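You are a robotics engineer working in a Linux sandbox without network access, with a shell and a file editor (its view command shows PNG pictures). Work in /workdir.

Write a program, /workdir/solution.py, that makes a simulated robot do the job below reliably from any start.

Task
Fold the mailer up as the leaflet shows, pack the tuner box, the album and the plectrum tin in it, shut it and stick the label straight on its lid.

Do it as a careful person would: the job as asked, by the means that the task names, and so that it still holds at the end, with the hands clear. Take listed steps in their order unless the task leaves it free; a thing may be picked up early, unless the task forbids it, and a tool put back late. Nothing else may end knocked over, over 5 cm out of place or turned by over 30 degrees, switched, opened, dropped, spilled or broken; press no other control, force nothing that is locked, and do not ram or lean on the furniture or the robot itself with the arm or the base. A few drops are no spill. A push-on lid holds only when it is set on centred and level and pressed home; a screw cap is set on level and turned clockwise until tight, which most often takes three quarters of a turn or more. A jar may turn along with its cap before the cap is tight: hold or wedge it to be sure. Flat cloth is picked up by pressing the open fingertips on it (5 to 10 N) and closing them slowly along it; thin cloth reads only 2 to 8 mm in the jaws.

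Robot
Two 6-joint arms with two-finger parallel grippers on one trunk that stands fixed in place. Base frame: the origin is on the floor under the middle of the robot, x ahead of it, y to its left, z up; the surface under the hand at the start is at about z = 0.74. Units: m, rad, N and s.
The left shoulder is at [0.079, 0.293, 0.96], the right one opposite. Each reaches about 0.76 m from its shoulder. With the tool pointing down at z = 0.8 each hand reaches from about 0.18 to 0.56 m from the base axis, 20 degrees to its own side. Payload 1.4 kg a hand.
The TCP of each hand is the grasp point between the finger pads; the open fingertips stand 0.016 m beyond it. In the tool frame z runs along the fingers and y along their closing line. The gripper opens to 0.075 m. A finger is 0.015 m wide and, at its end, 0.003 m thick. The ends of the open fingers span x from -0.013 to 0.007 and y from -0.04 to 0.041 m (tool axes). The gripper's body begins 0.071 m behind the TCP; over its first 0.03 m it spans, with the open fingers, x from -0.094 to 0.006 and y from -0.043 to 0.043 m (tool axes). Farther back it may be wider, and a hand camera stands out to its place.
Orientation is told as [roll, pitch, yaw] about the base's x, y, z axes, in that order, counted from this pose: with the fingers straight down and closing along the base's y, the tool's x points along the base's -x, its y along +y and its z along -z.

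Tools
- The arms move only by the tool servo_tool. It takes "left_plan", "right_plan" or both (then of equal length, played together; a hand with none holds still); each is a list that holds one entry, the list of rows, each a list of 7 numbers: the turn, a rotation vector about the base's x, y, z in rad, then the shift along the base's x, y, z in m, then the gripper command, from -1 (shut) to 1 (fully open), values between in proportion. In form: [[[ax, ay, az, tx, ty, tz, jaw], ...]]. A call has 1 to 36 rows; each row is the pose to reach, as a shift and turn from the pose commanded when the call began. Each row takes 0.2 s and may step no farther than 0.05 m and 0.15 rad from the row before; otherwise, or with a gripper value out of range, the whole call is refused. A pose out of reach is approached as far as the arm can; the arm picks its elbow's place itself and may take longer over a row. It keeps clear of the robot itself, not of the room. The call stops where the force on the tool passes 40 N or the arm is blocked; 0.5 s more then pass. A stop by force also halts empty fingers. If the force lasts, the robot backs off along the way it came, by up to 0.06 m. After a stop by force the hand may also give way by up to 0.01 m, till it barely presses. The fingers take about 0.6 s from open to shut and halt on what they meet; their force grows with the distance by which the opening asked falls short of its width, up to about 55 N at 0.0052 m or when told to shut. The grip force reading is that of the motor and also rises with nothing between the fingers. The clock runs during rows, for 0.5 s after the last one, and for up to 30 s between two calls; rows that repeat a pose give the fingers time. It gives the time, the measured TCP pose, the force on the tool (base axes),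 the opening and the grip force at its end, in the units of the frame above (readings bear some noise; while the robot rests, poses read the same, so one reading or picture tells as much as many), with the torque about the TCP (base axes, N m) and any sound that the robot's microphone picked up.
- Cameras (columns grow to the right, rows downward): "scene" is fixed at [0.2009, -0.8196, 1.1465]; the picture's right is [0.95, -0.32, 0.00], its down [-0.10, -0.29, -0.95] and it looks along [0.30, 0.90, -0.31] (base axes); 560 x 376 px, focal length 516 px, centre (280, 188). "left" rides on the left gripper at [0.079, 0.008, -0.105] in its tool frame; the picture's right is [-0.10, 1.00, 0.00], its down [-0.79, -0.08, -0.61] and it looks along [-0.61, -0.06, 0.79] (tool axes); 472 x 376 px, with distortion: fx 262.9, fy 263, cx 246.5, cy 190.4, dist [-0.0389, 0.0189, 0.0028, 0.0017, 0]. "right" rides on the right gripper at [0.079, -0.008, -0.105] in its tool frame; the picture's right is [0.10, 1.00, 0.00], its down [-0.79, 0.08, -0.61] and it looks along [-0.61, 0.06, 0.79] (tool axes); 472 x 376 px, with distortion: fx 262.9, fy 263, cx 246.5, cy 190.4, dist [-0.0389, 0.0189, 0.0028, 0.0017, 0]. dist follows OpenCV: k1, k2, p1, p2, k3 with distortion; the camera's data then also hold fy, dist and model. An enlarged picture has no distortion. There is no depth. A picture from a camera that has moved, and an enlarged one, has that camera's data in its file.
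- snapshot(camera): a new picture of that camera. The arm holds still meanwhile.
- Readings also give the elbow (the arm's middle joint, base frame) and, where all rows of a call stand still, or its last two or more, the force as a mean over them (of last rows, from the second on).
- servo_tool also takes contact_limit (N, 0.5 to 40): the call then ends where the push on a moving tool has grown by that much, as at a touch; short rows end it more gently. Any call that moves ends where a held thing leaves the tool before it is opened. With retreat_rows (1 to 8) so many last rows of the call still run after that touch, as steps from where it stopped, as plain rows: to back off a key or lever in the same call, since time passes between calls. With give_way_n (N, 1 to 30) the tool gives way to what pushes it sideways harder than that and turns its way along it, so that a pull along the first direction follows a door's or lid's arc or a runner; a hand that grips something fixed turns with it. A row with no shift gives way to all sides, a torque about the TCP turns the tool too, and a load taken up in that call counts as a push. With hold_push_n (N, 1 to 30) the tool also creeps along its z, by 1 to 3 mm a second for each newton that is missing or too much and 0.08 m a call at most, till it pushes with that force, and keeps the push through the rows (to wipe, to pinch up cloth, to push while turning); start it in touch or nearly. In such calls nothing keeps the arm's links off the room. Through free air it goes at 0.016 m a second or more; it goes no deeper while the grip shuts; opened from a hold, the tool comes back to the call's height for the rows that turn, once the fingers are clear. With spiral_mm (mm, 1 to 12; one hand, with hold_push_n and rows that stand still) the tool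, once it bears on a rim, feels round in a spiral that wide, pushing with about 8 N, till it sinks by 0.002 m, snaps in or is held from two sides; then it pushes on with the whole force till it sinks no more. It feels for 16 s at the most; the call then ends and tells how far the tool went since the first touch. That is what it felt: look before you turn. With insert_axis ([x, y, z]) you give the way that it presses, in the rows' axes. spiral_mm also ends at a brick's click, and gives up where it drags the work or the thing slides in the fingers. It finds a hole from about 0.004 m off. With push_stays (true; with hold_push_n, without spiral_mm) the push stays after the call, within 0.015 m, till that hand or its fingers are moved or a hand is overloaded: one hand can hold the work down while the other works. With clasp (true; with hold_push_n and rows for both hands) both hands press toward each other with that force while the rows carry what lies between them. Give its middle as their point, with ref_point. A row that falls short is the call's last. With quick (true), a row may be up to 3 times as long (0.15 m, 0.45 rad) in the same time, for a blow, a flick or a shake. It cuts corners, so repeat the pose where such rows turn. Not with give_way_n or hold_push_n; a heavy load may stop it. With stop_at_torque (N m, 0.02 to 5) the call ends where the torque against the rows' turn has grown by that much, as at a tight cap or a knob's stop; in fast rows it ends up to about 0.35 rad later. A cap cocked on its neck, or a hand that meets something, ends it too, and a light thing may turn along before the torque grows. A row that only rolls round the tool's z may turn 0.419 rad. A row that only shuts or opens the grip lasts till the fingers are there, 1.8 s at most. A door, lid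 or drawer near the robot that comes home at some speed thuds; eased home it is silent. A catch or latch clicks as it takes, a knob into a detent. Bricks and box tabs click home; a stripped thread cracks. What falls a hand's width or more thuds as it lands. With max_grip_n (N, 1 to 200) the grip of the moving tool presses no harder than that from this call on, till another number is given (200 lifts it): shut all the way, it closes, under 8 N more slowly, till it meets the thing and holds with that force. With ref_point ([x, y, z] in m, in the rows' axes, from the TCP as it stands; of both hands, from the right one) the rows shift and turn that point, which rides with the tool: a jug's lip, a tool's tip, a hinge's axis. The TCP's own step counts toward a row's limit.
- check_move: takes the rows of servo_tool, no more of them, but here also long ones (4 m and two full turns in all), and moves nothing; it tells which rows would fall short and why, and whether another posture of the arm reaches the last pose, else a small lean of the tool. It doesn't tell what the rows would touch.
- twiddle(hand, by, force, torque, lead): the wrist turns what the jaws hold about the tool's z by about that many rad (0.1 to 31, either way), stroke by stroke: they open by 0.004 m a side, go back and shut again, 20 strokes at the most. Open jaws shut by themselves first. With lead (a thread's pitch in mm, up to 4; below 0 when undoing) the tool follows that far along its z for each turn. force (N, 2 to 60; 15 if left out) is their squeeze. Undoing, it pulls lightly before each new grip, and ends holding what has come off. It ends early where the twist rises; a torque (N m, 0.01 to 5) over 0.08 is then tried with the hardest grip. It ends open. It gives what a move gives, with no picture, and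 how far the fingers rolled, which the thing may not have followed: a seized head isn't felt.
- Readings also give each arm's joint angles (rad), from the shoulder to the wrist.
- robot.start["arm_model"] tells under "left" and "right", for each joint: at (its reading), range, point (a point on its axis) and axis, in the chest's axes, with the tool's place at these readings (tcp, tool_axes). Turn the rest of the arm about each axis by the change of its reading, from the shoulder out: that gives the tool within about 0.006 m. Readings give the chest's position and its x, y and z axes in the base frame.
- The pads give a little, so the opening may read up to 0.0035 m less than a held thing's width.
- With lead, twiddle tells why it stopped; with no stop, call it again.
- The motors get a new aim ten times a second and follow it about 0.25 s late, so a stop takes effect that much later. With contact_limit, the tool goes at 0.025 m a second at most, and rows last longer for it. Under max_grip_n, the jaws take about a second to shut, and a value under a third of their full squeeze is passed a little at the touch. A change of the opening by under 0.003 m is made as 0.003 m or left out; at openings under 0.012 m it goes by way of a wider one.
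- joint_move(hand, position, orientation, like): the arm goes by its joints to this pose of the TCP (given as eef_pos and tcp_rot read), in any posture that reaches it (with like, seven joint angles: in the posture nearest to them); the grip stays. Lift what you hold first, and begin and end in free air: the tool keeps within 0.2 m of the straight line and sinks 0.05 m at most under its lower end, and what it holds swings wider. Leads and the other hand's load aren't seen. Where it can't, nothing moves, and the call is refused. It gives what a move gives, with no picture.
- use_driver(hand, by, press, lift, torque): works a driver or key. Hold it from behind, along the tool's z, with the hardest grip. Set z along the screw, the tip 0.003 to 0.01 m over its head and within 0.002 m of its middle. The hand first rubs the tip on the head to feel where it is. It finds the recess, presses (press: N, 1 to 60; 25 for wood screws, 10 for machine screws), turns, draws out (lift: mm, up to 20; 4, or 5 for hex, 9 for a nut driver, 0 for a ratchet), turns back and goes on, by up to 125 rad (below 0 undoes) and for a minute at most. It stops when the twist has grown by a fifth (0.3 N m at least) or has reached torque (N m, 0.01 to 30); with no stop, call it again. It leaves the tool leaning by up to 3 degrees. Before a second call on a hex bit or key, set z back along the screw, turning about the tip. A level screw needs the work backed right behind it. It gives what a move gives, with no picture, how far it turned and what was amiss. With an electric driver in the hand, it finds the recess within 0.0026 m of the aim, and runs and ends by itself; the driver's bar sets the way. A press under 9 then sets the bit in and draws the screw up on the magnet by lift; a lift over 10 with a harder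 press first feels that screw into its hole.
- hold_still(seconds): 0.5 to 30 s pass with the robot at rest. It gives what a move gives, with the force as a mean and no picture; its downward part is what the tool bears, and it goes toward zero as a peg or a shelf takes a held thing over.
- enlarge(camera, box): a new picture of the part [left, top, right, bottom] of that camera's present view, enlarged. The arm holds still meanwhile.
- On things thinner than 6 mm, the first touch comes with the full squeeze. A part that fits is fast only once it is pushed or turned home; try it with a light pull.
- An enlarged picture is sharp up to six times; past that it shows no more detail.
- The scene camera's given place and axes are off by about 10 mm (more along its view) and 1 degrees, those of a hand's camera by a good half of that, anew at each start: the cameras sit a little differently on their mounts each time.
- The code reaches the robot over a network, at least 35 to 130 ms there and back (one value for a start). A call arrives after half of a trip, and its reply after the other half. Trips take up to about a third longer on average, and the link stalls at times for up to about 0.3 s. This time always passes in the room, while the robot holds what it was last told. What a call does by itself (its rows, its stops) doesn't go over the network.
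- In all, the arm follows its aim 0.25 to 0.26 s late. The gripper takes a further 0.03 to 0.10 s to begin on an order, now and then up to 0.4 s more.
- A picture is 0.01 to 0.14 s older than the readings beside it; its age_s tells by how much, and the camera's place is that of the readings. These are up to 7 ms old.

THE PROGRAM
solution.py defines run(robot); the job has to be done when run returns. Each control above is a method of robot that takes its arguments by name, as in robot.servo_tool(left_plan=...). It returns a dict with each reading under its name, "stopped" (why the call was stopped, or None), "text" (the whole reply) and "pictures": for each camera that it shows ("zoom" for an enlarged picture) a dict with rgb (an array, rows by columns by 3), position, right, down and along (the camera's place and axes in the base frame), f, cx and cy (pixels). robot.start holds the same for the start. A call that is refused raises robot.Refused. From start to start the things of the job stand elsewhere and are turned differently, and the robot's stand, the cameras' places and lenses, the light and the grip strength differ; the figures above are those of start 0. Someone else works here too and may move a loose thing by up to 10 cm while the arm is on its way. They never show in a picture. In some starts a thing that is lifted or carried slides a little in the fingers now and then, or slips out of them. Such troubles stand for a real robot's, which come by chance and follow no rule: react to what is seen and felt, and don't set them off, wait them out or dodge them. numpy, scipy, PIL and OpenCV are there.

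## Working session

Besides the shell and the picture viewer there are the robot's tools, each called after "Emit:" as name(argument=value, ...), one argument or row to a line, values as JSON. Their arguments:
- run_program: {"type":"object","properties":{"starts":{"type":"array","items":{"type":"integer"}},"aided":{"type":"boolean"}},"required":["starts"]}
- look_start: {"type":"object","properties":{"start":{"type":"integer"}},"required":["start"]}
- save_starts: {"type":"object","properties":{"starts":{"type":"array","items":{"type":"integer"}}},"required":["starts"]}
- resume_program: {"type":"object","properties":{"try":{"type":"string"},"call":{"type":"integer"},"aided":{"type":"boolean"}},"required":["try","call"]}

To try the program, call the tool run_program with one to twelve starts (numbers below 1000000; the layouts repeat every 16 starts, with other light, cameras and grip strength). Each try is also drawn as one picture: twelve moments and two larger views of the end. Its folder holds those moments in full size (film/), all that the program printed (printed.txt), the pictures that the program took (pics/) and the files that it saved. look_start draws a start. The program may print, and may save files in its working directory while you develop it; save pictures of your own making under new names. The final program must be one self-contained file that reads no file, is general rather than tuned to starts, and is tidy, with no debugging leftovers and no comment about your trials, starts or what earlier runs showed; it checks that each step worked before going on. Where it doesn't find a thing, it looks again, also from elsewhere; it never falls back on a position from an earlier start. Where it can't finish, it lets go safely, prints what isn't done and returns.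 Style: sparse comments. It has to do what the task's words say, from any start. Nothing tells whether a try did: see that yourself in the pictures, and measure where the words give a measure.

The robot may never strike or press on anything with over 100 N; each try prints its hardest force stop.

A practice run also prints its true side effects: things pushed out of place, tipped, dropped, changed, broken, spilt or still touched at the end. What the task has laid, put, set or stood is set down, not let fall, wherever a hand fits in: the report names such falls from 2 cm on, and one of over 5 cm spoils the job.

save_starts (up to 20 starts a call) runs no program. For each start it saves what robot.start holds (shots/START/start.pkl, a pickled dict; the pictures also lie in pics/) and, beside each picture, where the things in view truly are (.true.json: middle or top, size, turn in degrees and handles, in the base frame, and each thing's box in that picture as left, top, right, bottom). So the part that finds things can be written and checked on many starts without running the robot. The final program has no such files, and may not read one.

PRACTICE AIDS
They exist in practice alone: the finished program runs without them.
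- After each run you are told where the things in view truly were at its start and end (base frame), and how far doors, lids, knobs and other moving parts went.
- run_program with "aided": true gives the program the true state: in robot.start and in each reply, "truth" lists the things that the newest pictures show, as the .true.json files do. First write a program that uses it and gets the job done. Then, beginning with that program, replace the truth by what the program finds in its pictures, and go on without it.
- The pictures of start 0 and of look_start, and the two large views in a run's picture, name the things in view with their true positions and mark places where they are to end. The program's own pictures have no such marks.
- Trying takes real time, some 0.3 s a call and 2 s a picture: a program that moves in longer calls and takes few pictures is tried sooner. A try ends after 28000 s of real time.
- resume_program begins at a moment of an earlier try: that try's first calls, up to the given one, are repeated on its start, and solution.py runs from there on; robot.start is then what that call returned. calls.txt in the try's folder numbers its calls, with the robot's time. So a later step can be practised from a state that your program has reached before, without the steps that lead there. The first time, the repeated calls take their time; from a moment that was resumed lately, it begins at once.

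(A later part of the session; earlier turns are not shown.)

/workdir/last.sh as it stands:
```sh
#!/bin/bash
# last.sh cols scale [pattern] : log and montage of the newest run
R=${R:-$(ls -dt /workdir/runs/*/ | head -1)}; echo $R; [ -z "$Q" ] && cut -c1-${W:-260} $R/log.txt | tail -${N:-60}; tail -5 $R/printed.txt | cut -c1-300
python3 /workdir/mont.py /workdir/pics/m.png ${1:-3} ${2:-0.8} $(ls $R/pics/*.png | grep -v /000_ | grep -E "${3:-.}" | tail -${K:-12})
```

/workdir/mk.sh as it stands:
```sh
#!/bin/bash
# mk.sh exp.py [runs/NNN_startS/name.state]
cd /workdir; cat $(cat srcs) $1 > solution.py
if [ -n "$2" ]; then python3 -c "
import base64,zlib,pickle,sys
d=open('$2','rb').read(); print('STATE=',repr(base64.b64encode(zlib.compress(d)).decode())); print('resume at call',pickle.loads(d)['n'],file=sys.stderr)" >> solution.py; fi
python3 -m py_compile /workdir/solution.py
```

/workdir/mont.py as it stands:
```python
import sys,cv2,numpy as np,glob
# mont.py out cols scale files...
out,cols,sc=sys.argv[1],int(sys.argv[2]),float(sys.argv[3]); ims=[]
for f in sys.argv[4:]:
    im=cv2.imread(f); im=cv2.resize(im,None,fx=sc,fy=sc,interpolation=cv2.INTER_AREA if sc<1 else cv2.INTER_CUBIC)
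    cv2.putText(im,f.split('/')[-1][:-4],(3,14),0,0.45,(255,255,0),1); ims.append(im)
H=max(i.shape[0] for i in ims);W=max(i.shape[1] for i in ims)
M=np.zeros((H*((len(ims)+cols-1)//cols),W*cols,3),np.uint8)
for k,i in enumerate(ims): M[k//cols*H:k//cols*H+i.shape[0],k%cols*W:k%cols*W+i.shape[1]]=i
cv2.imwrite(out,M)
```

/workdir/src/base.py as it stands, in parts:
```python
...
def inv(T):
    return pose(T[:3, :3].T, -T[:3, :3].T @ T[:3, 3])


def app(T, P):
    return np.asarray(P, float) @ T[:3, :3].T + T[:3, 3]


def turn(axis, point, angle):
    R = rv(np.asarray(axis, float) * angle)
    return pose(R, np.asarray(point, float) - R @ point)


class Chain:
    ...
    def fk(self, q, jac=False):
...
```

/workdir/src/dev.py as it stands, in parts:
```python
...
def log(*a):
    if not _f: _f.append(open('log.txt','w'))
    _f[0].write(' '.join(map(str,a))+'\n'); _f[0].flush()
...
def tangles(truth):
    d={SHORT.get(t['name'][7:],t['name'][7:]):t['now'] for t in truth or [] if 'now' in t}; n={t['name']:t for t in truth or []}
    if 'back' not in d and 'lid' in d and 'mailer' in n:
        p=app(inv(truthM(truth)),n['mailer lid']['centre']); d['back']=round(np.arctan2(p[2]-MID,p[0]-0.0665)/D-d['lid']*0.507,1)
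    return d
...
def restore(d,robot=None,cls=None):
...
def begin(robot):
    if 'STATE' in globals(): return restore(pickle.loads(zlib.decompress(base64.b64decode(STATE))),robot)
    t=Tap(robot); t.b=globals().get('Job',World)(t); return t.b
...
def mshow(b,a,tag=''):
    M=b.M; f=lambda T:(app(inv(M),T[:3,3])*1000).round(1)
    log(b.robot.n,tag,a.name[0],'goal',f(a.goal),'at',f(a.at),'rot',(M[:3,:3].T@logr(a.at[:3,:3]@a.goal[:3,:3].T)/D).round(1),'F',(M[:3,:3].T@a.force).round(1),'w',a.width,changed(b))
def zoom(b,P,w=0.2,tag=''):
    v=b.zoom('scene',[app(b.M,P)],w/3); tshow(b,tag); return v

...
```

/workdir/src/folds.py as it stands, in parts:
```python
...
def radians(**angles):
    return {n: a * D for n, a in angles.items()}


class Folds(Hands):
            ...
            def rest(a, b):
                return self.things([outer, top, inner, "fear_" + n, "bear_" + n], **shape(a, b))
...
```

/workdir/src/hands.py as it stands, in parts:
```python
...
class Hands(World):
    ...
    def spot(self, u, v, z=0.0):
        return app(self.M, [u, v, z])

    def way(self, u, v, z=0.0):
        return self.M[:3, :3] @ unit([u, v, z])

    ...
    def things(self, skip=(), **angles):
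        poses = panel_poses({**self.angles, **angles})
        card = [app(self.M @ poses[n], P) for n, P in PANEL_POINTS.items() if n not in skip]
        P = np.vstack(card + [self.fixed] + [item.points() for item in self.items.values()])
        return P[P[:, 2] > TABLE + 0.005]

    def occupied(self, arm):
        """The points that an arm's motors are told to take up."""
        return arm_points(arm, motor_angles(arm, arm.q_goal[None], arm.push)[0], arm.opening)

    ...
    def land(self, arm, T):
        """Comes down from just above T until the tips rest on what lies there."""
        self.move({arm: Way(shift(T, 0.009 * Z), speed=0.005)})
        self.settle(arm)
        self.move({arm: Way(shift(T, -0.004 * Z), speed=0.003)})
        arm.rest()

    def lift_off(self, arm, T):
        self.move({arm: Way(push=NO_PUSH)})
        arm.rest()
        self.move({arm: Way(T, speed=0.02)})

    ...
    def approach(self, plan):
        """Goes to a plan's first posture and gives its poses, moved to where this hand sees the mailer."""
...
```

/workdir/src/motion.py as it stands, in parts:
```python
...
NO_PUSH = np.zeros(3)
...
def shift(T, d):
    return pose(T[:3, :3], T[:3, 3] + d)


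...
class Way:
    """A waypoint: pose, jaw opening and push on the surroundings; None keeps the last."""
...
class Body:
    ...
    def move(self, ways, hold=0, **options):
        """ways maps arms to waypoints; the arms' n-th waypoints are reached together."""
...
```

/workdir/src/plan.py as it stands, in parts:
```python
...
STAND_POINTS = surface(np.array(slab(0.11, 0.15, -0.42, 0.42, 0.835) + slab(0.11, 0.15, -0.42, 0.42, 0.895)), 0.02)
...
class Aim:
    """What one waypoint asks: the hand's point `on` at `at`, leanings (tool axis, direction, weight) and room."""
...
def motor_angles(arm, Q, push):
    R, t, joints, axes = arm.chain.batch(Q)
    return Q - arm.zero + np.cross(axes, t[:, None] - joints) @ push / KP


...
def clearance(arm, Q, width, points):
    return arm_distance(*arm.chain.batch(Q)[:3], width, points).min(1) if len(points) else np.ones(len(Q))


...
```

View /workdir/pics/m.png

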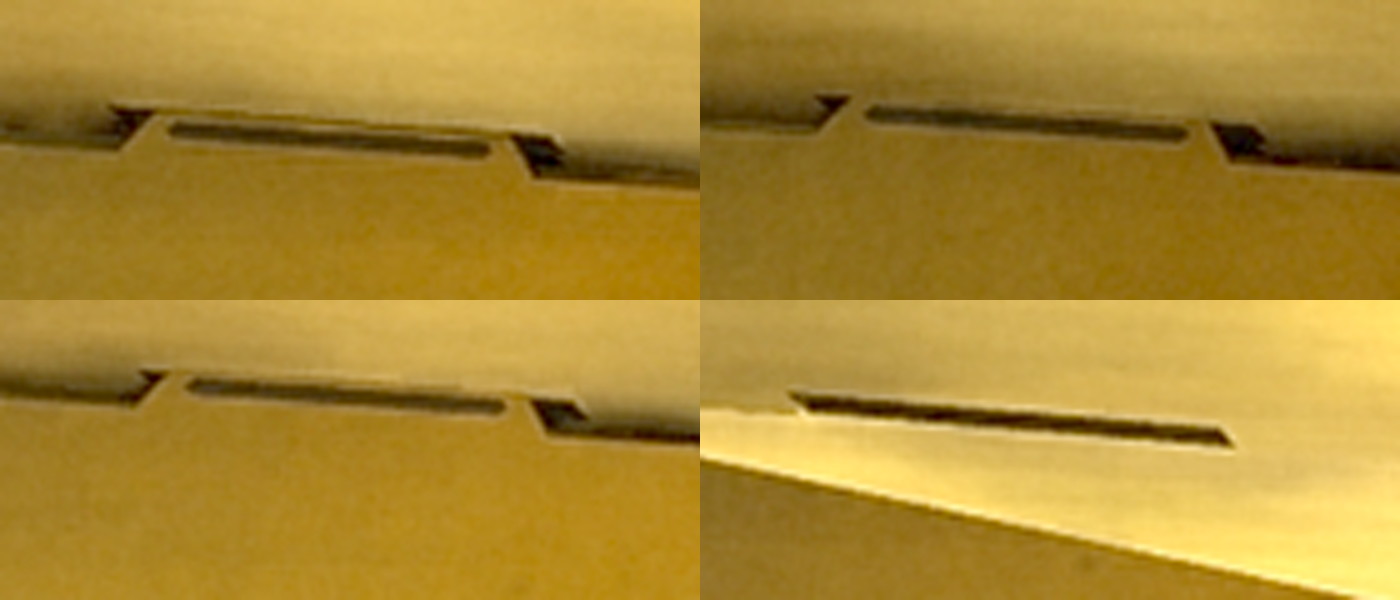

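```bash
cd /workdir; ls pics; ls runs/001_start0/pics runs/002_start0/pics runs/003_start0/pics | head -60
```

```text
all0.png
all1.png
m.png
runs/002_start0/pics:
000_left.json
000_left.png
000_right.json
000_right.png
000_scene.json
000_scene.png
001_zoom.json
001_zoom.png
002_zoom.json
002_zoom.png
003_zoom.json
003_zoom.png
004_zoom.json
004_zoom.png
005_zoom.json
005_zoom.png
006_zoom.json
006_zoom.png
007_zoom.json
007_zoom.png
008_zoom.json
008_zoom.png

runs/003_start0/pics:
000_left.json
000_left.png
000_right.json
000_right.png
000_scene.json
000_scene.png
003_right.json
003_right.png
004_zoom.json
004_zoom.png
005_zoom.json
005_zoom.png
007_right.json
007_right.png
009_zoom.json
009_zoom.png
010_zoom.json
010_zoom.png
012_right.json
012_right.png
013_zoom.json
013_zoom.png
014_zoom.json
014_zoom.png
016_scene.json
016_scene.png
018_right.json
018_right.png
019_scene.json
019_scene.png
021_scene.json
021_scene.png
023_scene.json
023_scene.pngls: cannot access 'runs/001_start0/pics': No such file or directory
```

```bash
cd /workdir; python3 mont.py pics/m.png 4 0.75 runs/002_start0/pics/00[1-8]_zoom.png runs/003_start0/pics/0*_zoom.png
```

```text
(no output)
```

View /workdir/pics/m.png

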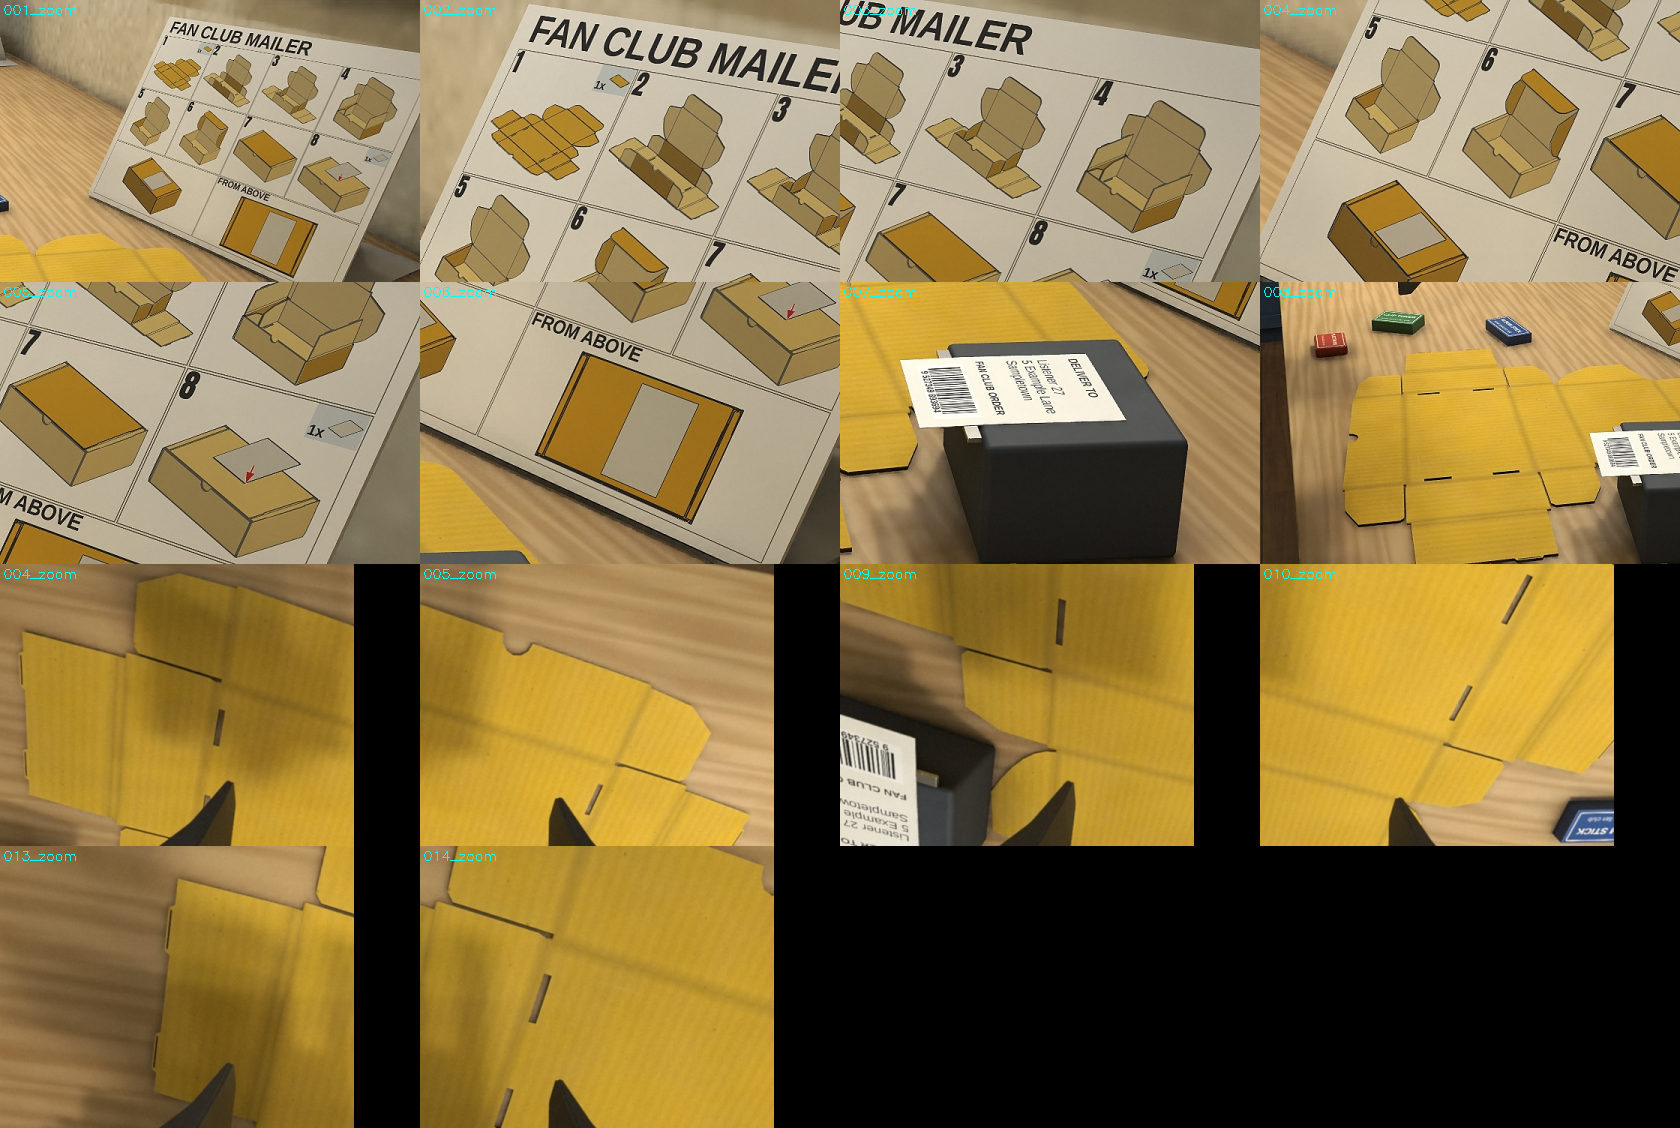

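```bash
cd /workdir; cat > exp/e40.py <<'E'
def run(robot):
    b=begin(robot); L,R=b.left,b.right; self=b; arm=L; k=1
    b.angles.update(radians(outer_l=90,top_l=70,inner_l=110))
    ch=[]
    for s in (-1,1):
        leans=[(Y*s,b.way(1,0),30),(Z,-Z,10)]
        at=b.spot(0,k*0.1015,0.068)
        ch.append([Aim(at+0.02*Z,leans=leans,opening=0.05,things=b.things(),other=b.occupied(R),touch=False),Aim(at,leans=leans,opening=0.05,things=b.things(),other=b.occupied(R),push=-25*Z)])
    plan=b.plan(arm,ch,4); log(plan.costs,plan.choice)
    self.move({arm: Way(opening=0.03)}, hold=4,max_grip_n=200); mshow(self, arm, 'open')
    self.move({arm: Way(shift(arm.goal,0.075*Z),speed=0.015)}); mshow(self, arm, 'up')
    poses=b.approach(plan); T=poses[1]
    self.land(arm,T); mshow(self, arm, 'land'); log(tangles(b.robot.truth))
    for f in (5,10,15,20,25,30):
        self.move({arm: Way(push=-f*Z)},hold=2); mshow(self, arm, f); log(tangles(b.robot.truth))
    b.zoom('right',[b.spot(0,0.1,0.03)],0.06); zoom(self, (0, 0.1, 0.04), 0.3)
    self.lift_off(arm,shift(T,0.04*Z)); mshow(self, arm, 'off')
    b.zoom('right',[b.spot(0,0.1,0.03)],0.06)
    b.robot.hold_still(seconds=30); log(tangles(b.robot.truth))
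E
./mk.sh exp/e40.py runs/057_start3/hard.state
```

```text
resume at call 294
```

Emit:
resume_program(
  try="057_start3",
  call=294,
  aided=true,
)

```text
start 3: the program ran to its end; ended at 691 s after 23 calls; force stops 0; side effects: ml box front is still touched; picture: runs/059_start3/film.png
truly, at the start (base frame, m): mailer middle [0.364, -0.008, 0.741], turned -90.0 degrees; tuner box middle [0.432, 0.293, 0.749], turned 22.0 degrees; mailer inside top [0.368, -0.008, 0.743], turned -90.0 degrees; album middle [0.573, 0.24, 0.748], turned 86.0 degrees; plectrum tin middle [0.256, 0.31, 0.748], turned -111.0 degrees; label middle [0.484, -0.266, 0.815], turned -97.0 degrees; mailer front wall middle [0.266, -0.007, 0.741], turned to 0.0 degrees (shut 90.0, open 0.0); mailer right front ear middle [0.266, -0.142, 0.741], turned to -0.0 degrees (shut 90.0, open 0.0); mailer left inner wall middle [0.365, 0.201, 0.741], turned to 0.0 degrees (shut 90.0, open 0.0); mailer right outer wall middle [0.362, -0.148, 0.741], turned to 0.0 degrees (shut 90.0, open 0.0); mailer left wall top middle [0.365, 0.167, 0.741], turned to 0.0 degrees (shut 90.0, open 0.0); mailer right wall top middle [0.362, -0.183, 0.741], turned to 0.0 degrees (shut 90.0, open 0.0); mailer left outer wall middle [0.365, 0.132, 0.741], turned to 0.0 degrees (shut 90.0, open 0.0); mailer left front ear middle [0.268, 0.128, 0.741], turned to -0.0 degrees (shut 90.0, open 0.0); mailer right inner wall middle [0.362, -0.217, 0.741], turned to 0.0 degrees (shut 90.0, open 0.0); mailer back wall middle [0.462, -0.009, 0.741], turned to -0.0 degrees (shut 90.0, open 0.0)
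truly, at the end (base frame, m): mailer middle [0.378, 0.008, 0.742], turned -97.0 degrees; tuner box middle [0.433, 0.293, 0.749], turned 22.0 degrees; album middle [0.573, 0.24, 0.748], turned 86.0 degrees; plectrum tin middle [0.256, 0.31, 0.748], turned -111.0 degrees; label middle [0.484, -0.266, 0.815], turned -97.0 degrees; mailer right front ear middle [0.328, -0.093, 0.772], turned to 86.5 degrees (shut 90.0, open 0.0); mailer front wall middle [0.312, 0.016, 0.773], turned to 90.3 degrees (shut 90.0, open 0.0); mailer left wall top middle [0.391, 0.112, 0.806], turned to 69.7 degrees (shut 90.0, open 0.0); mailer left lid wing middle [0.467, 0.118, 0.871], turned to -1.2 degrees (shut 90.0, open 0.0); mailer left inner wall middle [0.391, 0.108, 0.776], turned to 107.1 degrees (shut 90.0, open 0.0); mailer left outer wall middle [0.392, 0.116, 0.773], turned to 89.7 degrees (shut 90.0, open 0.0); mailer left back ear middle [0.429, 0.107, 0.774], turned to 89.6 degrees (shut 90.0, open 0.0); mailer right outer wall middle [0.36, -0.131, 0.742], turned to 0.6 degrees (shut 90.0, open 0.0); mailer right back ear middle [0.403, -0.1, 0.774], turned to 91.2 degrees (shut 90.0, open 0.0); mailer lid middle [0.451, -0.001, 0.869], turned to 0.5 degrees (shut 90.0, open 0.0); mailer back wall middle [0.446, -0.001, 0.773], turned to 86.5 degrees (shut 90.0, open 0.0)
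truly, parts that move: mailer front wall turns from 90 (shut) to 0 (open) degrees: 0 at the start, 0 to 90.6 on the way, 90.3 at the end; mailer right front ear turns from 90 (shut) to 0 (open) degrees: -0 at the start, -0 to 86.6 on the way, 86.5 at the end; mailer left inner wall turns from 90 (shut) to 0 (open) degrees: 0 at the start, 0 to 110.3 on the way, 107.1 at the end; mailer right outer wall turns from 90 (shut) to 0 (open) degrees: 0 at the start, 0 to 0.7 on the way, 0.6 at the end; mailer left wall top turns from 90 (shut) to 0 (open) degrees: 0 at the start, 0 to 70.2 on the way, 69.7 at the end; mailer right wall top turns from 90 (shut) to 0 (open) degrees: 0 at the start, 0 to 0.2 on the way, 0.2 at the end; mailer left outer wall turns from 90 (shut) to 0 (open) degrees: 0 at the start, 0 to 90.1 on the way, 89.7 at the end; mailer left front ear turns from 90 (shut) to 0 (open) degrees: -0 at the start, -0 to 89.7 on the way, 89.6 at the end
```

```bash
cd /workdir; N=90 W=200 K=3 ./last.sh 3 1.0 zoom | grep -v travel
```

```text
/workdir/runs/059_start3/
[np.float64(0.08625269670718635), np.float64(0.9765667178524777)] 0
295 open l goal [ -8.4 101.3  16.7] at [-14.1 102.6  17.3] rot [0.9 1.2 0.9] F [-0.8 -0.4 -1.4] w 0.0302 {'fear_l': 89.6, 'outer_l': 89.9, 'inner_l': 109.3, 'top_l': 69.4, 'fear_r': 86.6, 'front': 90.
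296 up l goal [ -8.4 101.3  91.7] at [ -7.7 100.1  90.9] rot [-0.  -0.3  0.9] F [ 0.1  0.  -1.5] w 0.0302 {}
   sight left 0.38 [ 3.7 -4.2 -0.1]
305 land l goal [ -3.8 104.2  63.8] at [ -3.8 104.2  63.8] rot [0.4 0.8 0.5] F [-1.7  1.4  5. ] w 0.0504 {}
{'top_l': 69.6, 'inner_l': 108.7, 'outer_l': 89.9, 'fear_r': 86.6, 'front': 90.5, 'fear_l': 89.6, 'bear_l': 89.6, 'wing_l': -1.2, 'outer_r': 0.7, 'bear_r': 91.2, 'back': 86.5}
306 5 l goal [ -3.8 104.2  63.8] at [ -3.  104.5  64.7] rot [0.5 0.6 0.6] F [0.7 0.1 6.2] w 0.0504 {}
{'top_l': 69.7, 'inner_l': 108.6, 'outer_l': 89.8, 'fear_r': 86.6, 'front': 90.4, 'fear_l': 89.6, 'bear_l': 89.6, 'wing_l': -1.2, 'outer_r': 0.7, 'bear_r': 91.2, 'back': 86.5}
307 10 l goal [ -3.8 104.2  63.8] at [ -2.1 104.3  65. ] rot [0.3 0.2 0.3] F [-0.2  0.8 13.7] w 0.0504 {}
{'top_l': 69.8, 'inner_l': 108.4, 'outer_l': 89.8, 'fear_r': 86.6, 'front': 90.4, 'fear_l': 89.6, 'bear_l': 89.6, 'wing_l': -1.2, 'outer_r': 0.7, 'bear_r': 91.2, 'back': 86.5}
308 15 l goal [ -3.8 104.2  63.8] at [ -1.7 104.3  65.5] rot [ 0.2 -0.  -0.1] F [-0.6 -0.1 15.8] w 0.0504 {'inner_l': 108.3}
{'top_l': 69.9, 'inner_l': 108.3, 'outer_l': 89.8, 'fear_r': 86.6, 'front': 90.3, 'fear_l': 89.6, 'bear_l': 89.6, 'wing_l': -1.2, 'outer_r': 0.7, 'bear_r': 91.2, 'back': 86.5}
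309 20 l goal [ -3.8 104.2  63.8] at [ -3.5 104.6  64.8] rot [ 0.2 -0.  -0.2] F [-0.9 -0.2 20.9] w 0.0504 {}
{'top_l': 70.0, 'inner_l': 108.2, 'outer_l': 89.8, 'fear_r': 86.6, 'front': 90.3, 'fear_l': 89.6, 'bear_l': 89.6, 'wing_l': -1.2, 'outer_r': 0.7, 'bear_r': 91.2, 'back': 86.5}
310 25 l goal [ -3.8 104.2  63.8] at [ -3.7 104.2  64.7] rot [ 0.1  0.  -0.3] F [-1.4  0.2 23.5] w 0.0504 {}
{'top_l': 70.1, 'inner_l': 108.1, 'outer_l': 89.8, 'fear_r': 86.6, 'front': 90.3, 'fear_l': 89.6, 'bear_l': 89.6, 'wing_l': -1.2, 'outer_r': 0.7, 'bear_r': 91.2, 'back': 86.5}
311 30 l goal [ -3.8 104.2  63.8] at [ -4.4 104.3  62.1] rot [ 0.1  0.3 -0.4] F [-1.4 -0.3 28.2] w 0.0504 {}
{'top_l': 70.2, 'inner_l': 107.9, 'outer_l': 89.8, 'fear_r': 86.6, 'front': 90.3, 'fear_l': 89.6, 'bear_l': 89.6, 'wing_l': -1.2, 'outer_r': 0.7, 'bear_r': 91.2, 'back': 86.5}
    313  {} ([0.378, 0.008, 0.741], -97.0, 0)
315 off l goal [  0.1 101.4 107.9] at [  0.6 102.7 105.8] rot [ 0.  -0.1 -0.2] F [ 0.3 -0.4 -0.8] w 0.0504 {}
{'fear_r': 86.5, 'front': 90.3, 'top_l': 69.7, 'wing_l': -1.2, 'inner_l': 107.1, 'outer_l': 89.7, 'bear_l': 89.6, 'outer_r': 0.6, 'bear_r': 91.2, 'lid': 0.5, 'back': 86.5}
```

View /workdir/pics/m.png

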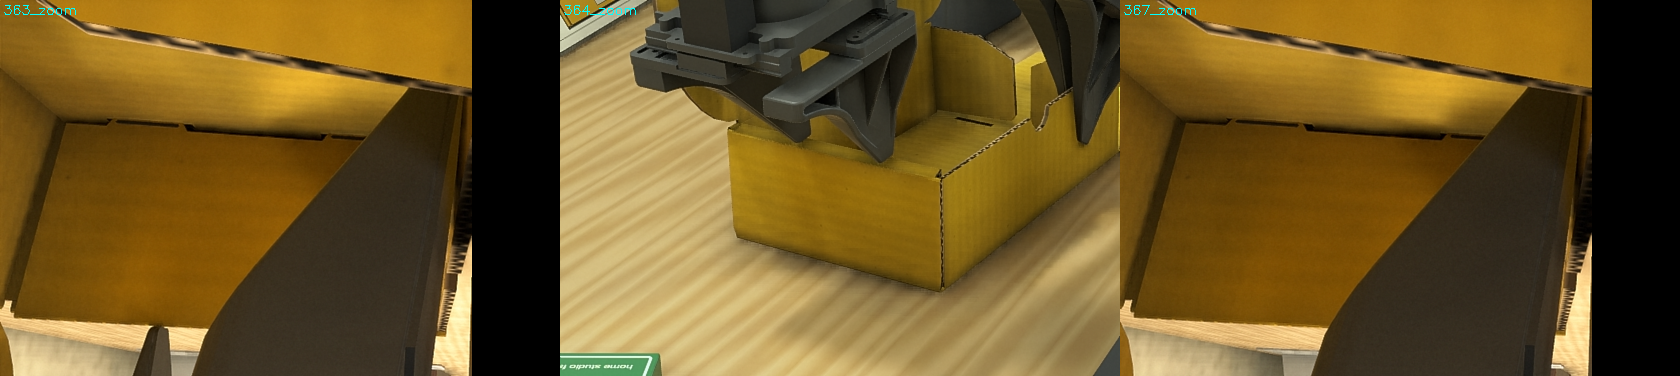

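```bash
cd /workdir; grep -a -o -i -E ".{80}click.{80}" runs/003_start0/log.pkl runs/010_start0/shot002.pkl | head -5; python3 - <<'E'
import pickle
d=pickle.load(open('/workdir/runs/059_start3/shot0312.pkl','rb'))
for t in d['truth']: print(t)
print(d['state']['reply'].keys())
s=pickle.load(open('/workdir/shots/3/start.pkl','rb')); print(s.keys()); print(s['text'][:3000])
E
```

```text
runs/010_start0/shot002.pkl:LJFLIDHEAKICKICIHCIGCJHCJHBHFAKICLICLICKGBKICRNHYVOHC=LI?&#
{'name': 'mailer', 'centre': [0.378, 0.008, 0.741], 'size': [0.216, 0.133, 0.003], 'yaw': -97.0, 'tilt': 0, 'foot_top_z': [0.74, 0.743]}
{'name': 'tuner box', 'centre': [0.433, 0.293, 0.749], 'size': [0.07, 0.048, 0.018], 'yaw': 22.0, 'tilt': 0, 'foot_top_z': [0.74, 0.758]}
{'name': 'album', 'centre': [0.573, 0.24, 0.748], 'size': [0.085, 0.04, 0.016], 'yaw': 86.0, 'tilt': 0, 'foot_top_z': [0.74, 0.756]}
{'name': 'plectrum tin', 'centre': [0.256, 0.31, 0.748], 'size': [0.06, 0.045, 0.016], 'yaw': -111.0, 'tilt': 0, 'foot_top_z': [0.74, 0.756]}
{'name': 'label', 'centre': [0.484, -0.266, 0.815], 'size': [0.076, 0.114, 0.0], 'yaw': -97.0, 'tilt': 0, 'foot_top_z': [0.814, 0.816]}
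{'name': 'mailer left wall top', 'centre': [0.391, 0.112, 0.806], 'moves': 'turns', 'axis': [0.99, -0.13, 0.0], 'pivot': [0.392, 0.115, 0.804], 'now': 70.2, 'shut_open': [90.0, 0.0]}
{'name': 'mailer left inner wall', 'centre': [0.391, 0.108, 0.776], 'handles': [[0.391, 0.107, 0.753]], 'moves': 'turns', 'axis': [0.99, -0.13, 0.0], 'pivot': [0.391, 0.109, 0.807], 'now': 107.9, 'shut_open': [90.0, 0.0]}
{'name': 'mailer left outer wall', 'centre': [0.392, 0.115, 0.773], 'moves': 'turns', 'axis': [0.99, -0.13, 0.0], 'pivot': [0.392, 0.115, 0.741], 'now': 89.8, 'shut_open': [90.0, 0.0]}
{'name': 'mailer right front ear', 'centre': [0.328, -0.093, 0.772], 'handles': [[0.352, -0.098, 0.767]], 'moves': 'turns', 'axis': [0.0, 0.0, 1.0], 'pivot': [0.299, -0.088, 0.774], 'now': 86.6, 'shut_open': [90.0, 0.0]}
{'name': 'mailer front wall', 'centre': [0.312, 0.016, 0.773], 'moves': 'turns', 'axis': [0.13, 0.99, 0.0], 'pivot': [0.312, 0.016, 0.741], 'now': 90.3, 'shut_open': [90.0, 0.0]}
{'name': 'mailer left back ear', 'centre': [0.429, 0.107, 0.774], 'handles': [[0.405, 0.111, 0.771]], 'moves': 'turns', 'axis': [0.06, -0.01, 1.0], 'pivot': [0.459, 0.103, 0.774], 'now': 89.6, 'shut_open': [90.0, 0.0]}
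{'name': 'mailer left lid wing', 'centre': [0.467, 0.118, 0.871], 'handles': [[0.471, 0.14, 0.885]], 'moves': 'turns', 'axis': [0.05, -0.01, 1.0], 'pivot': [0.463, 0.095, 0.868], 'now': -1.2, 'shut_open': [90.0, 0.0]}
{'name': 'mailer right outer wall', 'centre': [0.36, -0.131, 0.742], 'moves': 'turns', 'axis': [-0.99, 0.13, 0.0], 'pivot': [0.364, -0.1, 0.741], 'now': 0.7, 'shut_open': [90.0, 0.0]}
{'name': 'mailer right back ear', 'centre': [0.403, -0.1, 0.774], 'handles': [[0.378, -0.097, 0.771]], 'moves': 'turns', 'axis': [-0.06, 0.01, -1.0], 'pivot': [0.432, -0.105, 0.774], 'now': 91.2, 'shut_open': [90.0, 0.0]}
{'name': 'mailer back wall', 'centre': [0.446, -0.001, 0.773], 'moves': 'turns', 'axis': [-0.13, -0.99, 0.0], 'pivot': [0.444, -0.001, 0.741], 'now': 86.5, 'shut_open': [90.0, 0.0]}
{'name': 'mailer lid', 'centre': [0.451, -0.002, 0.869], 'moves': 'turns', 'axis': [-0.13, -0.99, 0.0], 'pivot': [0.448, -0.001, 0.804], 'now': 0.6, 'shut_open': [90.0, 0.0]}
dict_keys(['stopped', 'text', 'time_s', 'left_eef_pos', 'left_tcp_rot', 'left_ft_force', 'left_mean force', 'left_wrist_torque', 'left_width', 'left_grip_force', 'left_joint angles', 'left_elbow', 'right_eef_pos', 'right_tcp_rot', 'right_ft_force', 'right_mean force', 'right_wrist_torque', 'right_width', 'right_grip_force', 'right_joint angles', 'right_elbow', "left joints allow a turn about the tool's z of", 'chest position', 'chest axes'])
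dict_keys(['stopped', 'text', 'time_s', 'left_eef_pos', 'left_tcp_rot', 'left_ft_force', 'left_wrist_torque', 'left_width', 'left_grip_force', 'left_joint angles', 'left_elbow', 'right_eef_pos', 'right_tcp_rot', 'right_ft_force', 'right_wrist_torque', 'right_width', 'right_grip_force', 'right_joint angles', 'right_elbow', 'chest position', 'chest axes', 'pictures', 'arm_model'])
time_s: 0.0
left_eef_pos: [0.3179, 0.2376, 0.9774]
left_tcp_rot: [-0.003, -0.012, -0.009]
left_ft_force: [0.1, 1.2, 0.2]
left_wrist_torque: [-0.01, -0.02, -0.03]
left_width: 0.0749
left_grip_force: 0.1
left_joint angles: [0.204, 0.126, 0.0, 1.7, 1.302, 1.569, 0.197]
left_elbow: [0.1119, 0.2889, 1.2221]
right_eef_pos: [0.27, -0.0568, 0.9541]
right_tcp_rot: [-0.003, -0.023, 0.016]
right_ft_force: [0.3, -0.9, 0.0]
right_wrist_torque: [0.0, 0.0, 0.01]
right_width: 0.0749
right_grip_force: 0.1
right_joint angles: [0.773, 0.297, 0.0, 1.583, 1.248, 1.59, 0.759]
right_elbow: [0.129, -0.232, 1.2128]
chest position: [0.0001, 0.0001, 0.9598]
chest axes: [[1.0, 0.0, 0.0], [0.0, 1.0, 0.0], [0.0, 0.0, 1.0]]
```

```bash
cd /workdir; cat > exp/e40.py <<'E'
def run(robot):
    b=begin(robot); L,R=b.left,b.right; self=b; arm=L; k=1
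    keys=set(b.reply)
    def sh(tag):
        t=tangles(b.robot.truth); log(b.robot.n,tag,[t.get(n) for n in('outer_l','top_l','inner_l')],'tot %.1f'%(t.get('outer_l',0)+t.get('top_l',0)+t.get('inner_l',0)-90),'w',arm.width,'g',b.reply['left_grip_force'],'F',(b.M[:3,:3].T@arm.force).round(1),(app(inv(b.M),arm.at[:3,3])*1000).round(1),{n:b.reply[n] for n in set(b.reply)-keys-{'truth','pictures'}})
    arm.rest()
    for g in (20,10,5,3,1):
        self.move({arm: Way()},hold=6,max_grip_n=g); sh(('down',g))
    self.move({arm: Way(opening=0.014)},hold=20,max_grip_n=200); sh('open')
    for g in (2,4,6,8,10,13,16,20):
        self.move({arm: Way(opening=0)},hold=10,max_grip_n=g); sh(('up',g))
    for g in (20,35,200):
        for f in (10,20,30):
            self.move({arm: Way(push=-f*Z)},hold=3,max_grip_n=g); sh((g,'push',f))
        self.move({arm: Way(push=NO_PUSH)}); arm.rest()
    for f in (8,-8):
        self.move({arm: Way(push=b.way(0,1)*f-15*Z)},hold=3); sh(('side',f))
    self.move({arm: Way(push=-10*Z)}); T=arm.goal
    for a in (8,-8,0):
        self.move({arm: Way(turn(b.way(1,0),T[:3,3],a*D)@T)},hold=3); sh(('roll',a))
    b.zoom('right',[b.spot(0,0.1,0.0)],0.03)
    self.move({arm: Way(opening=0.02,push=NO_PUSH)},hold=10); sh('open')
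E
./mk.sh exp/e40.py runs/057_start3/hard.state
```

```text
resume at call 294
```

Emit:
resume_program(
  try="057_start3",
  call=294,
  aided=true,
)

```text
start 3: the program ran to its end; ended at 705 s after 34 calls; force stops 0; side effects: ml box front is still touched; ml box left inner is still touched; picture: runs/060_start3/film.png
truly, at the start (base frame, m): mailer middle [0.364, -0.008, 0.741], turned -90.0 degrees; tuner box middle [0.432, 0.293, 0.749], turned 22.0 degrees; mailer inside top [0.368, -0.008, 0.743], turned -90.0 degrees; album middle [0.573, 0.24, 0.748], turned 86.0 degrees; plectrum tin middle [0.256, 0.31, 0.748], turned -111.0 degrees; label middle [0.484, -0.266, 0.815], turned -97.0 degrees; mailer front wall middle [0.266, -0.007, 0.741], turned to 0.0 degrees (shut 90.0, open 0.0); mailer right front ear middle [0.266, -0.142, 0.741], turned to -0.0 degrees (shut 90.0, open 0.0); mailer left inner wall middle [0.365, 0.201, 0.741], turned to 0.0 degrees (shut 90.0, open 0.0); mailer right outer wall middle [0.362, -0.148, 0.741], turned to 0.0 degrees (shut 90.0, open 0.0); mailer left wall top middle [0.365, 0.167, 0.741], turned to 0.0 degrees (shut 90.0, open 0.0); mailer right wall top middle [0.362, -0.183, 0.741], turned to 0.0 degrees (shut 90.0, open 0.0); mailer left outer wall middle [0.365, 0.132, 0.741], turned to 0.0 degrees (shut 90.0, open 0.0); mailer left front ear middle [0.268, 0.128, 0.741], turned to -0.0 degrees (shut 90.0, open 0.0); mailer right inner wall middle [0.362, -0.217, 0.741], turned to 0.0 degrees (shut 90.0, open 0.0); mailer back wall middle [0.462, -0.009, 0.741], turned to -0.0 degrees (shut 90.0, open 0.0)
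truly, at the end (base frame, m): mailer middle [0.379, 0.007, 0.742], turned -97.0 degrees; tuner box middle [0.433, 0.293, 0.749], turned 22.0 degrees; album middle [0.573, 0.24, 0.748], turned 86.0 degrees; plectrum tin middle [0.256, 0.31, 0.748], turned -111.0 degrees; label middle [0.484, -0.266, 0.815], turned -97.0 degrees; mailer left front ear middle [0.357, 0.115, 0.772], turned to 89.6 degrees (shut 90.0, open 0.0); mailer left outer wall middle [0.393, 0.114, 0.773], turned to 89.6 degrees (shut 90.0, open 0.0); mailer left inner wall middle [0.392, 0.107, 0.774], turned to 96.4 degrees (shut 90.0, open 0.0); mailer left wall top middle [0.393, 0.111, 0.805], turned to 83.6 degrees (shut 90.0, open 0.0); mailer right front ear middle [0.33, -0.095, 0.772], turned to 86.5 degrees (shut 90.0, open 0.0); mailer front wall middle [0.314, 0.015, 0.773], turned to 90.2 degrees (shut 90.0, open 0.0); mailer left back ear middle [0.43, 0.106, 0.773], turned to 89.6 degrees (shut 90.0, open 0.0); mailer right outer wall middle [0.361, -0.132, 0.742], turned to 0.5 degrees (shut 90.0, open 0.0); mailer right back ear middle [0.403, -0.102, 0.773], turned to 91.1 degrees (shut 90.0, open 0.0); mailer back wall middle [0.446, -0.002, 0.773], turned to 87.9 degrees (shut 90.0, open 0.0); mailer left lid wing middle [0.465, 0.117, 0.871], turned to -1.2 degrees (shut 90.0, open 0.0)
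truly, parts that move: mailer front wall turns from 90 (shut) to 0 (open) degrees: 0 at the start, 0 to 90.6 on the way, 90.2 at the end; mailer right front ear turns from 90 (shut) to 0 (open) degrees: -0 at the start, -0 to 86.6 on the way, 86.5 at the end; mailer left inner wall turns from 90 (shut) to 0 (open) degrees: 0 at the start, 0 to 110.7 on the way, 96.4 at the end; mailer right outer wall turns from 90 (shut) to 0 (open) degrees: 0 at the start, 0 to 0.7 on the way, 0.5 at the end; mailer left wall top turns from 90 (shut) to 0 (open) degrees: 0 at the start, 0 to 83.7 on the way, 83.6 at the end; mailer right wall top turns from 90 (shut) to 0 (open) degrees: 0 at the start, 0 to 0 on the way, 0 at the end; mailer left outer wall turns from 90 (shut) to 0 (open) degrees: 0 at the start, 0 to 90.4 on the way, 89.6 at the end; mailer left front ear turns from 90 (shut) to 0 (open) degrees: -0 at the start, -0 to 90 on the way, 89.6 at the end
```

```bash
cd /workdir; N=90 W=200 K=1 ./last.sh 1 2.0 zoom | grep -v travel
```

```text
/workdir/runs/060_start3/
295 ('down', 20) [90.1, 69.9, 110.2] tot 180.2 w 0.0086 g 24.6 F [ 0.7 -1.1  3. ] [-15.5 100.2  16.7] {}
296 ('down', 10) [90.0, 70.1, 110.0] tot 180.1 w 0.009 g 12.7 F [ 1.2 -0.6  4.1] [-15.4 100.3  16.6] {}
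297 ('down', 5) [90.0, 70.2, 109.8] tot 180.0 w 0.0094 g 6.3 F [ 0.4 -0.2  3. ] [-15.6 100.   16.6] {}
298 ('down', 3) [90.0, 70.2, 109.8] tot 180.0 w 0.0094 g 6.6 F [ 0.5 -0.5  1.5] [-15.7 100.   16.6] {}
299 ('down', 1) [90.0, 70.4, 109.7] tot 180.1 w 0.0094 g 4.9 F [1.  0.4 3.4] [-15.6  99.9  16.5] {}
300 open [89.8, 69.6, 108.5] tot 177.9 w 0.014 g 0.1 F [ 1.4 -0.5  0.3] [-15.6  99.8  16.5] {}
301 ('up', 2) [89.9, 69.5, 108.7] tot 178.1 w 0.0108 g 2.7 F [ 0.7 -0.5  2. ] [-15.7  99.5  16.2] {}
302 ('up', 4) [89.9, 69.5, 108.7] tot 178.1 w 0.0108 g 2.9 F [0.2 0.7 1.4] [-15.6  99.5  16.2] {}
303 ('up', 6) [90.2, 69.3, 110.7] tot 180.2 w 0.009 g 18.0 F [ 1.5 -0.3  2. ] [-15.6  99.8  16.2] {}
304 ('up', 8) [90.2, 69.4, 110.7] tot 180.3 w 0.009 g 18.1 F [ 1.9 -0.1  2.2] [-15.6  99.9  16.2] {}
305 ('up', 10) [90.2, 69.4, 110.7] tot 180.3 w 0.009 g 18.1 F [0.2 0.2 1.4] [-15.7  99.9  16.2] {}
306 ('up', 13) [90.2, 69.4, 110.6] tot 180.2 w 0.009 g 18.3 F [ 0.4 -0.1  2.1] [-15.7  99.9  16.2] {}
307 ('up', 16) [90.1, 69.4, 110.6] tot 180.1 w 0.009 g 18.5 F [ 1.3 -0.   1.5] [-15.7  99.9  16.2] {}
308 ('up', 20) [90.1, 69.4, 110.6] tot 180.1 w 0.009 g 18.0 F [ 0.4 -0.3  2.5] [-15.7 100.   16.2] {}
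309 (20, 'push', 10) [90.1, 69.8, 110.3] tot 180.2 w 0.009 g 18.7 F [ 2.1 -1.8 12. ] [-14.4  98.3  17.5] {}
310 (20, 'push', 20) [90.0, 73.1, 107.1] tot 180.2 w 0.009 g 18.6 F [ 1.6 -1.6 19.7] [-16.2  98.4  16.7] {}
  !! call 311 left hand out of reach, approached as far as the arm can: row 4 (row 4: the arm would meet the robot's body; short by 0.008 m and 0.035 rad)
  !! call 311 heard: click, click
311 (20, 'push', 30) [90.0, 80.2, 100.2] tot 180.4 w 0.009 g 18.8 F [ 2.8 -1.  23.5] [-15.3  96.8  16.5] {'left hand out of reach, approached as far as the arm can': "row 4 (row 4: the arm would meet 
313 (35, 'push', 10) [90.0, 80.2, 100.2] tot 180.4 w 0.0086 g 32.1 F [ 1.  -0.5 11. ] [-13.6  99.2  16.1] {}
314 (35, 'push', 20) [90.0, 80.2, 100.2] tot 180.4 w 0.0086 g 31.2 F [ 0.7  0.1 19.3] [-15.5  98.7  15.8] {}
  !! call 315 left hand out of reach, approached as far as the arm can: row 4 (row 4: the arm would meet the robot's body; short by 0.006 m and 0.017 rad)
315 (35, 'push', 30) [90.0, 80.2, 100.2] tot 180.4 w 0.0086 g 31.7 F [ 1.8 -1.6 26.4] [-16.5  98.2  13.7] {'left hand out of reach, approached as far as the arm can': "row 4 (row 4: the arm would meet
317 (200, 'push', 10) [90.0, 80.2, 100.2] tot 180.4 w 0.0086 g 55.4 F [ 0.5  0.6 11.7] [-14.2  98.1  16.1] {}
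318 (200, 'push', 20) [90.0, 80.2, 100.2] tot 180.4 w 0.0086 g 54.9 F [ 0.2  0.1 19.4] [-13.9  97.3  16.8] {}
  !! call 319 left hand out of reach, approached as far as the arm can: row 4 (row 4: the arm would meet the robot's body; short by 0.004 m and 0.017 rad)
319 (200, 'push', 30) [90.0, 80.2, 100.2] tot 180.4 w 0.0086 g 54.6 F [ 1.  -0.7 24.2] [-16.8  97.5  13.7] {'left hand out of reach, approached as far as the arm can': "row 4 (row 4: the arm would mee
321 ('side', 8) [90.0, 80.3, 100.1] tot 180.4 w 0.0086 g 54.7 F [-0.6 -7.  15.6] [-16.8  99.   15.1] {}
322 ('side', -8) [90.1, 80.1, 100.3] tot 180.5 w 0.0086 g 55.0 F [-0.4  6.3 16. ] [-13.2  97.6  16.5] {}
324 ('roll', 8) [90.4, 82.8, 97.6] tot 180.8 w 0.0097 g 54.9 F [-4.6  9.5 14.2] [-13.5  95.7  15.4] {}
325 ('roll', -8) [89.6, 81.3, 99.1] tot 180.0 w 0.0094 g 54.8 F [ 3.4 -9.9 10.1] [-12.   98.2  17.1] {}
326 ('roll', 0) [90.3, 83.7, 96.7] tot 180.7 w 0.0086 g 55.1 F [-3.1  1.5 12.5] [-13.1  97.2  15.1] {}
328 open [89.6, 83.6, 96.4] tot 179.6 w 0.0187 g 0.0 F [-1.4  0.6 -0.4] [-23.  103.3   4.1] {}
```

View /workdir/pics/m.png

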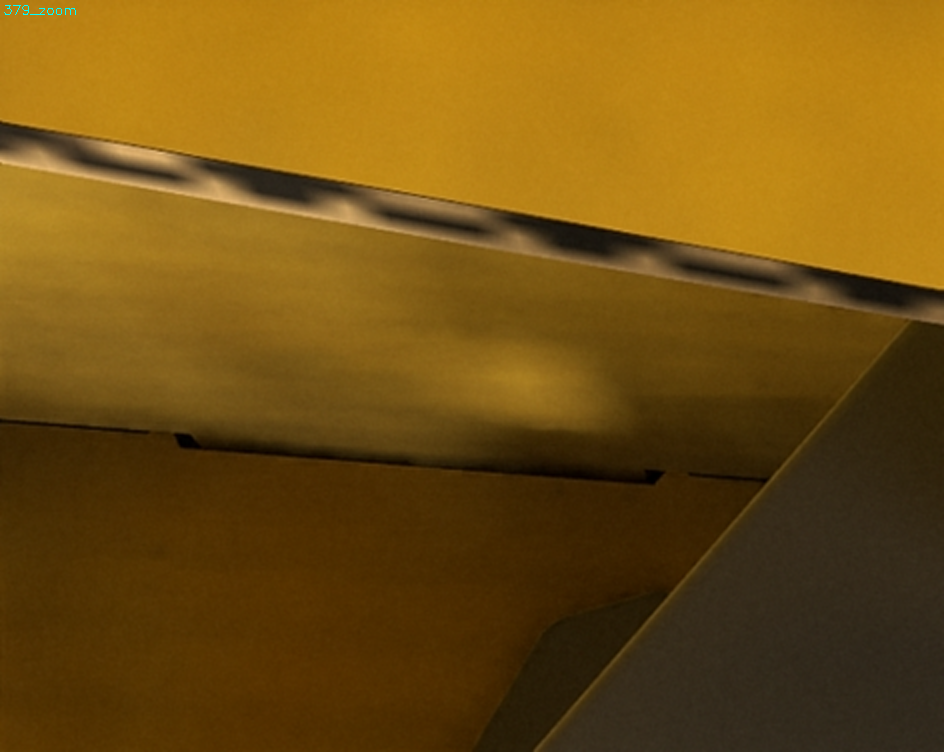

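```bash
cd /workdir; grep -E "^(309|310|311|312|315|319|328) " runs/060_start3/trace.txt | cut -c1-190
cat > t1.py <<'E'
from lib import *
b=restore(pickle.load(open('runs/057_start3/hard.state','rb'))); L,R=b.left,b.right
print(L.q/D, L.at[:3,:3])
for f in (0,20,25,30):
    L.push=-f*Z; q=motor_angles(L,L.q[None],L.push); T=L.chain.fk(q[0])
    print(f,q/D,T[:3,3],'stand',clearance(L,q,0.009,STAND_POINTS),'other',clearance(L,q,0.009,b.occupied(R)),'cam',app(T,[0.11,0,-0.115]))
E
python3 t1.py
```

```text
309 l goal [-15.1 101.2  17.1] at [-14.4  98.3  17.5] cmd [-34.9 107.9  -1.1] push [  0.   0. -10.] F [ 2.1 -1.8 12. ] w 0.009 q [ 34.2  25.4 125.7   9.7  99.8  26.2] {'fear_l': 89.7, 'outer
310 l goal [-15.1 101.2  17.1] at [-16.2  98.4  16.7] cmd [-70.2 123.  -20.2] push [  0.   0. -20.] F [ 1.6 -1.6 19.7] w 0.009 q [ 34.2  25.3 126.1   9.4  99.7  26.2] {'fear_l': 89.6, 'outer
311 l goal [-15.3  96.8  16.5] at [-15.3  96.8  16.5] cmd [-99.4 135.6 -32. ] push [0. 0. 0.] F [ 2.8 -1.  23.5] w 0.009 q [ 34.2  25.3 126.2   8.8  99.4  26.1] {'fear_l': 89.6, 'outer_l': 9
312 l goal [-15.3  96.8  16.5] at [-15.4 100.2  15. ] cmd [-1.4 89.1 22.6] push [0. 0. 0.] F [-1.3  0.2  2.5] w 0.009 q [ 34.   25.5 126.3   8.9  99.8  26.1] {'fear_l': 89.6, 'outer_l': 90.0
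315 l goal [-16.5  98.2  13.7] at [-16.5  98.2  13.7] cmd [-101.   136.3  -34.4] push [0. 0. 0.] F [ 1.8 -1.6 26.4] w 0.0086 q [ 34.1  25.7 126.3   8.6  99.3  26.1] {'fear_l': 89.6, 'outer_l
319 l goal [-16.8  97.5  13.7] at [-16.8  97.5  13.7] cmd [-101.8  135.7  -35.1] push [0. 0. 0.] F [ 1.  -0.7 24.2] w 0.0086 q [ 34.2  25.7 126.3   8.7  99.3  26.2] {'fear_l': 89.6, 'outer_l
328 l goal [-15.8  99.3  14.8] at [-23.  103.3   4.1] cmd [-4.9 93.5 13.8] push [0. 0. 0.] F [-1.4  0.6 -0.4] w 0.0187 q [ 34.1  27.5 126.    9.5  99.9  26.3] {'fear_l': 89.6, 'outer_l': 89.
[ 33.79  25.78 124.83  11.18  99.79  26.14] [[-0.93  0.1   0.35]
 [ 0.1   0.99 -0.03]
 [-0.35  0.01 -0.94]]
0 [[ 33.44  25.99 123.75  10.46  98.66  24.92]] [0.37 0.11 0.76] stand [0.06] other [0.08] cam [0.22 0.13 0.83]
20 [[ 33.44  30.72 126.83  15.35  97.36  24.96]] [0.31 0.14 0.72] stand [0.02] other [0.09] cam [0.18 0.15 0.82]
25 [[ 33.44  31.9  127.6   16.57  97.04  24.97]] [0.3  0.15 0.72] stand [0.02] other [0.1] cam [0.17 0.16 0.82]
30 [[ 33.44  33.08 128.38  17.8   96.72  24.98]] [0.28 0.16 0.71] stand [0.01] other [0.1] cam [0.16 0.16 0.82]
```

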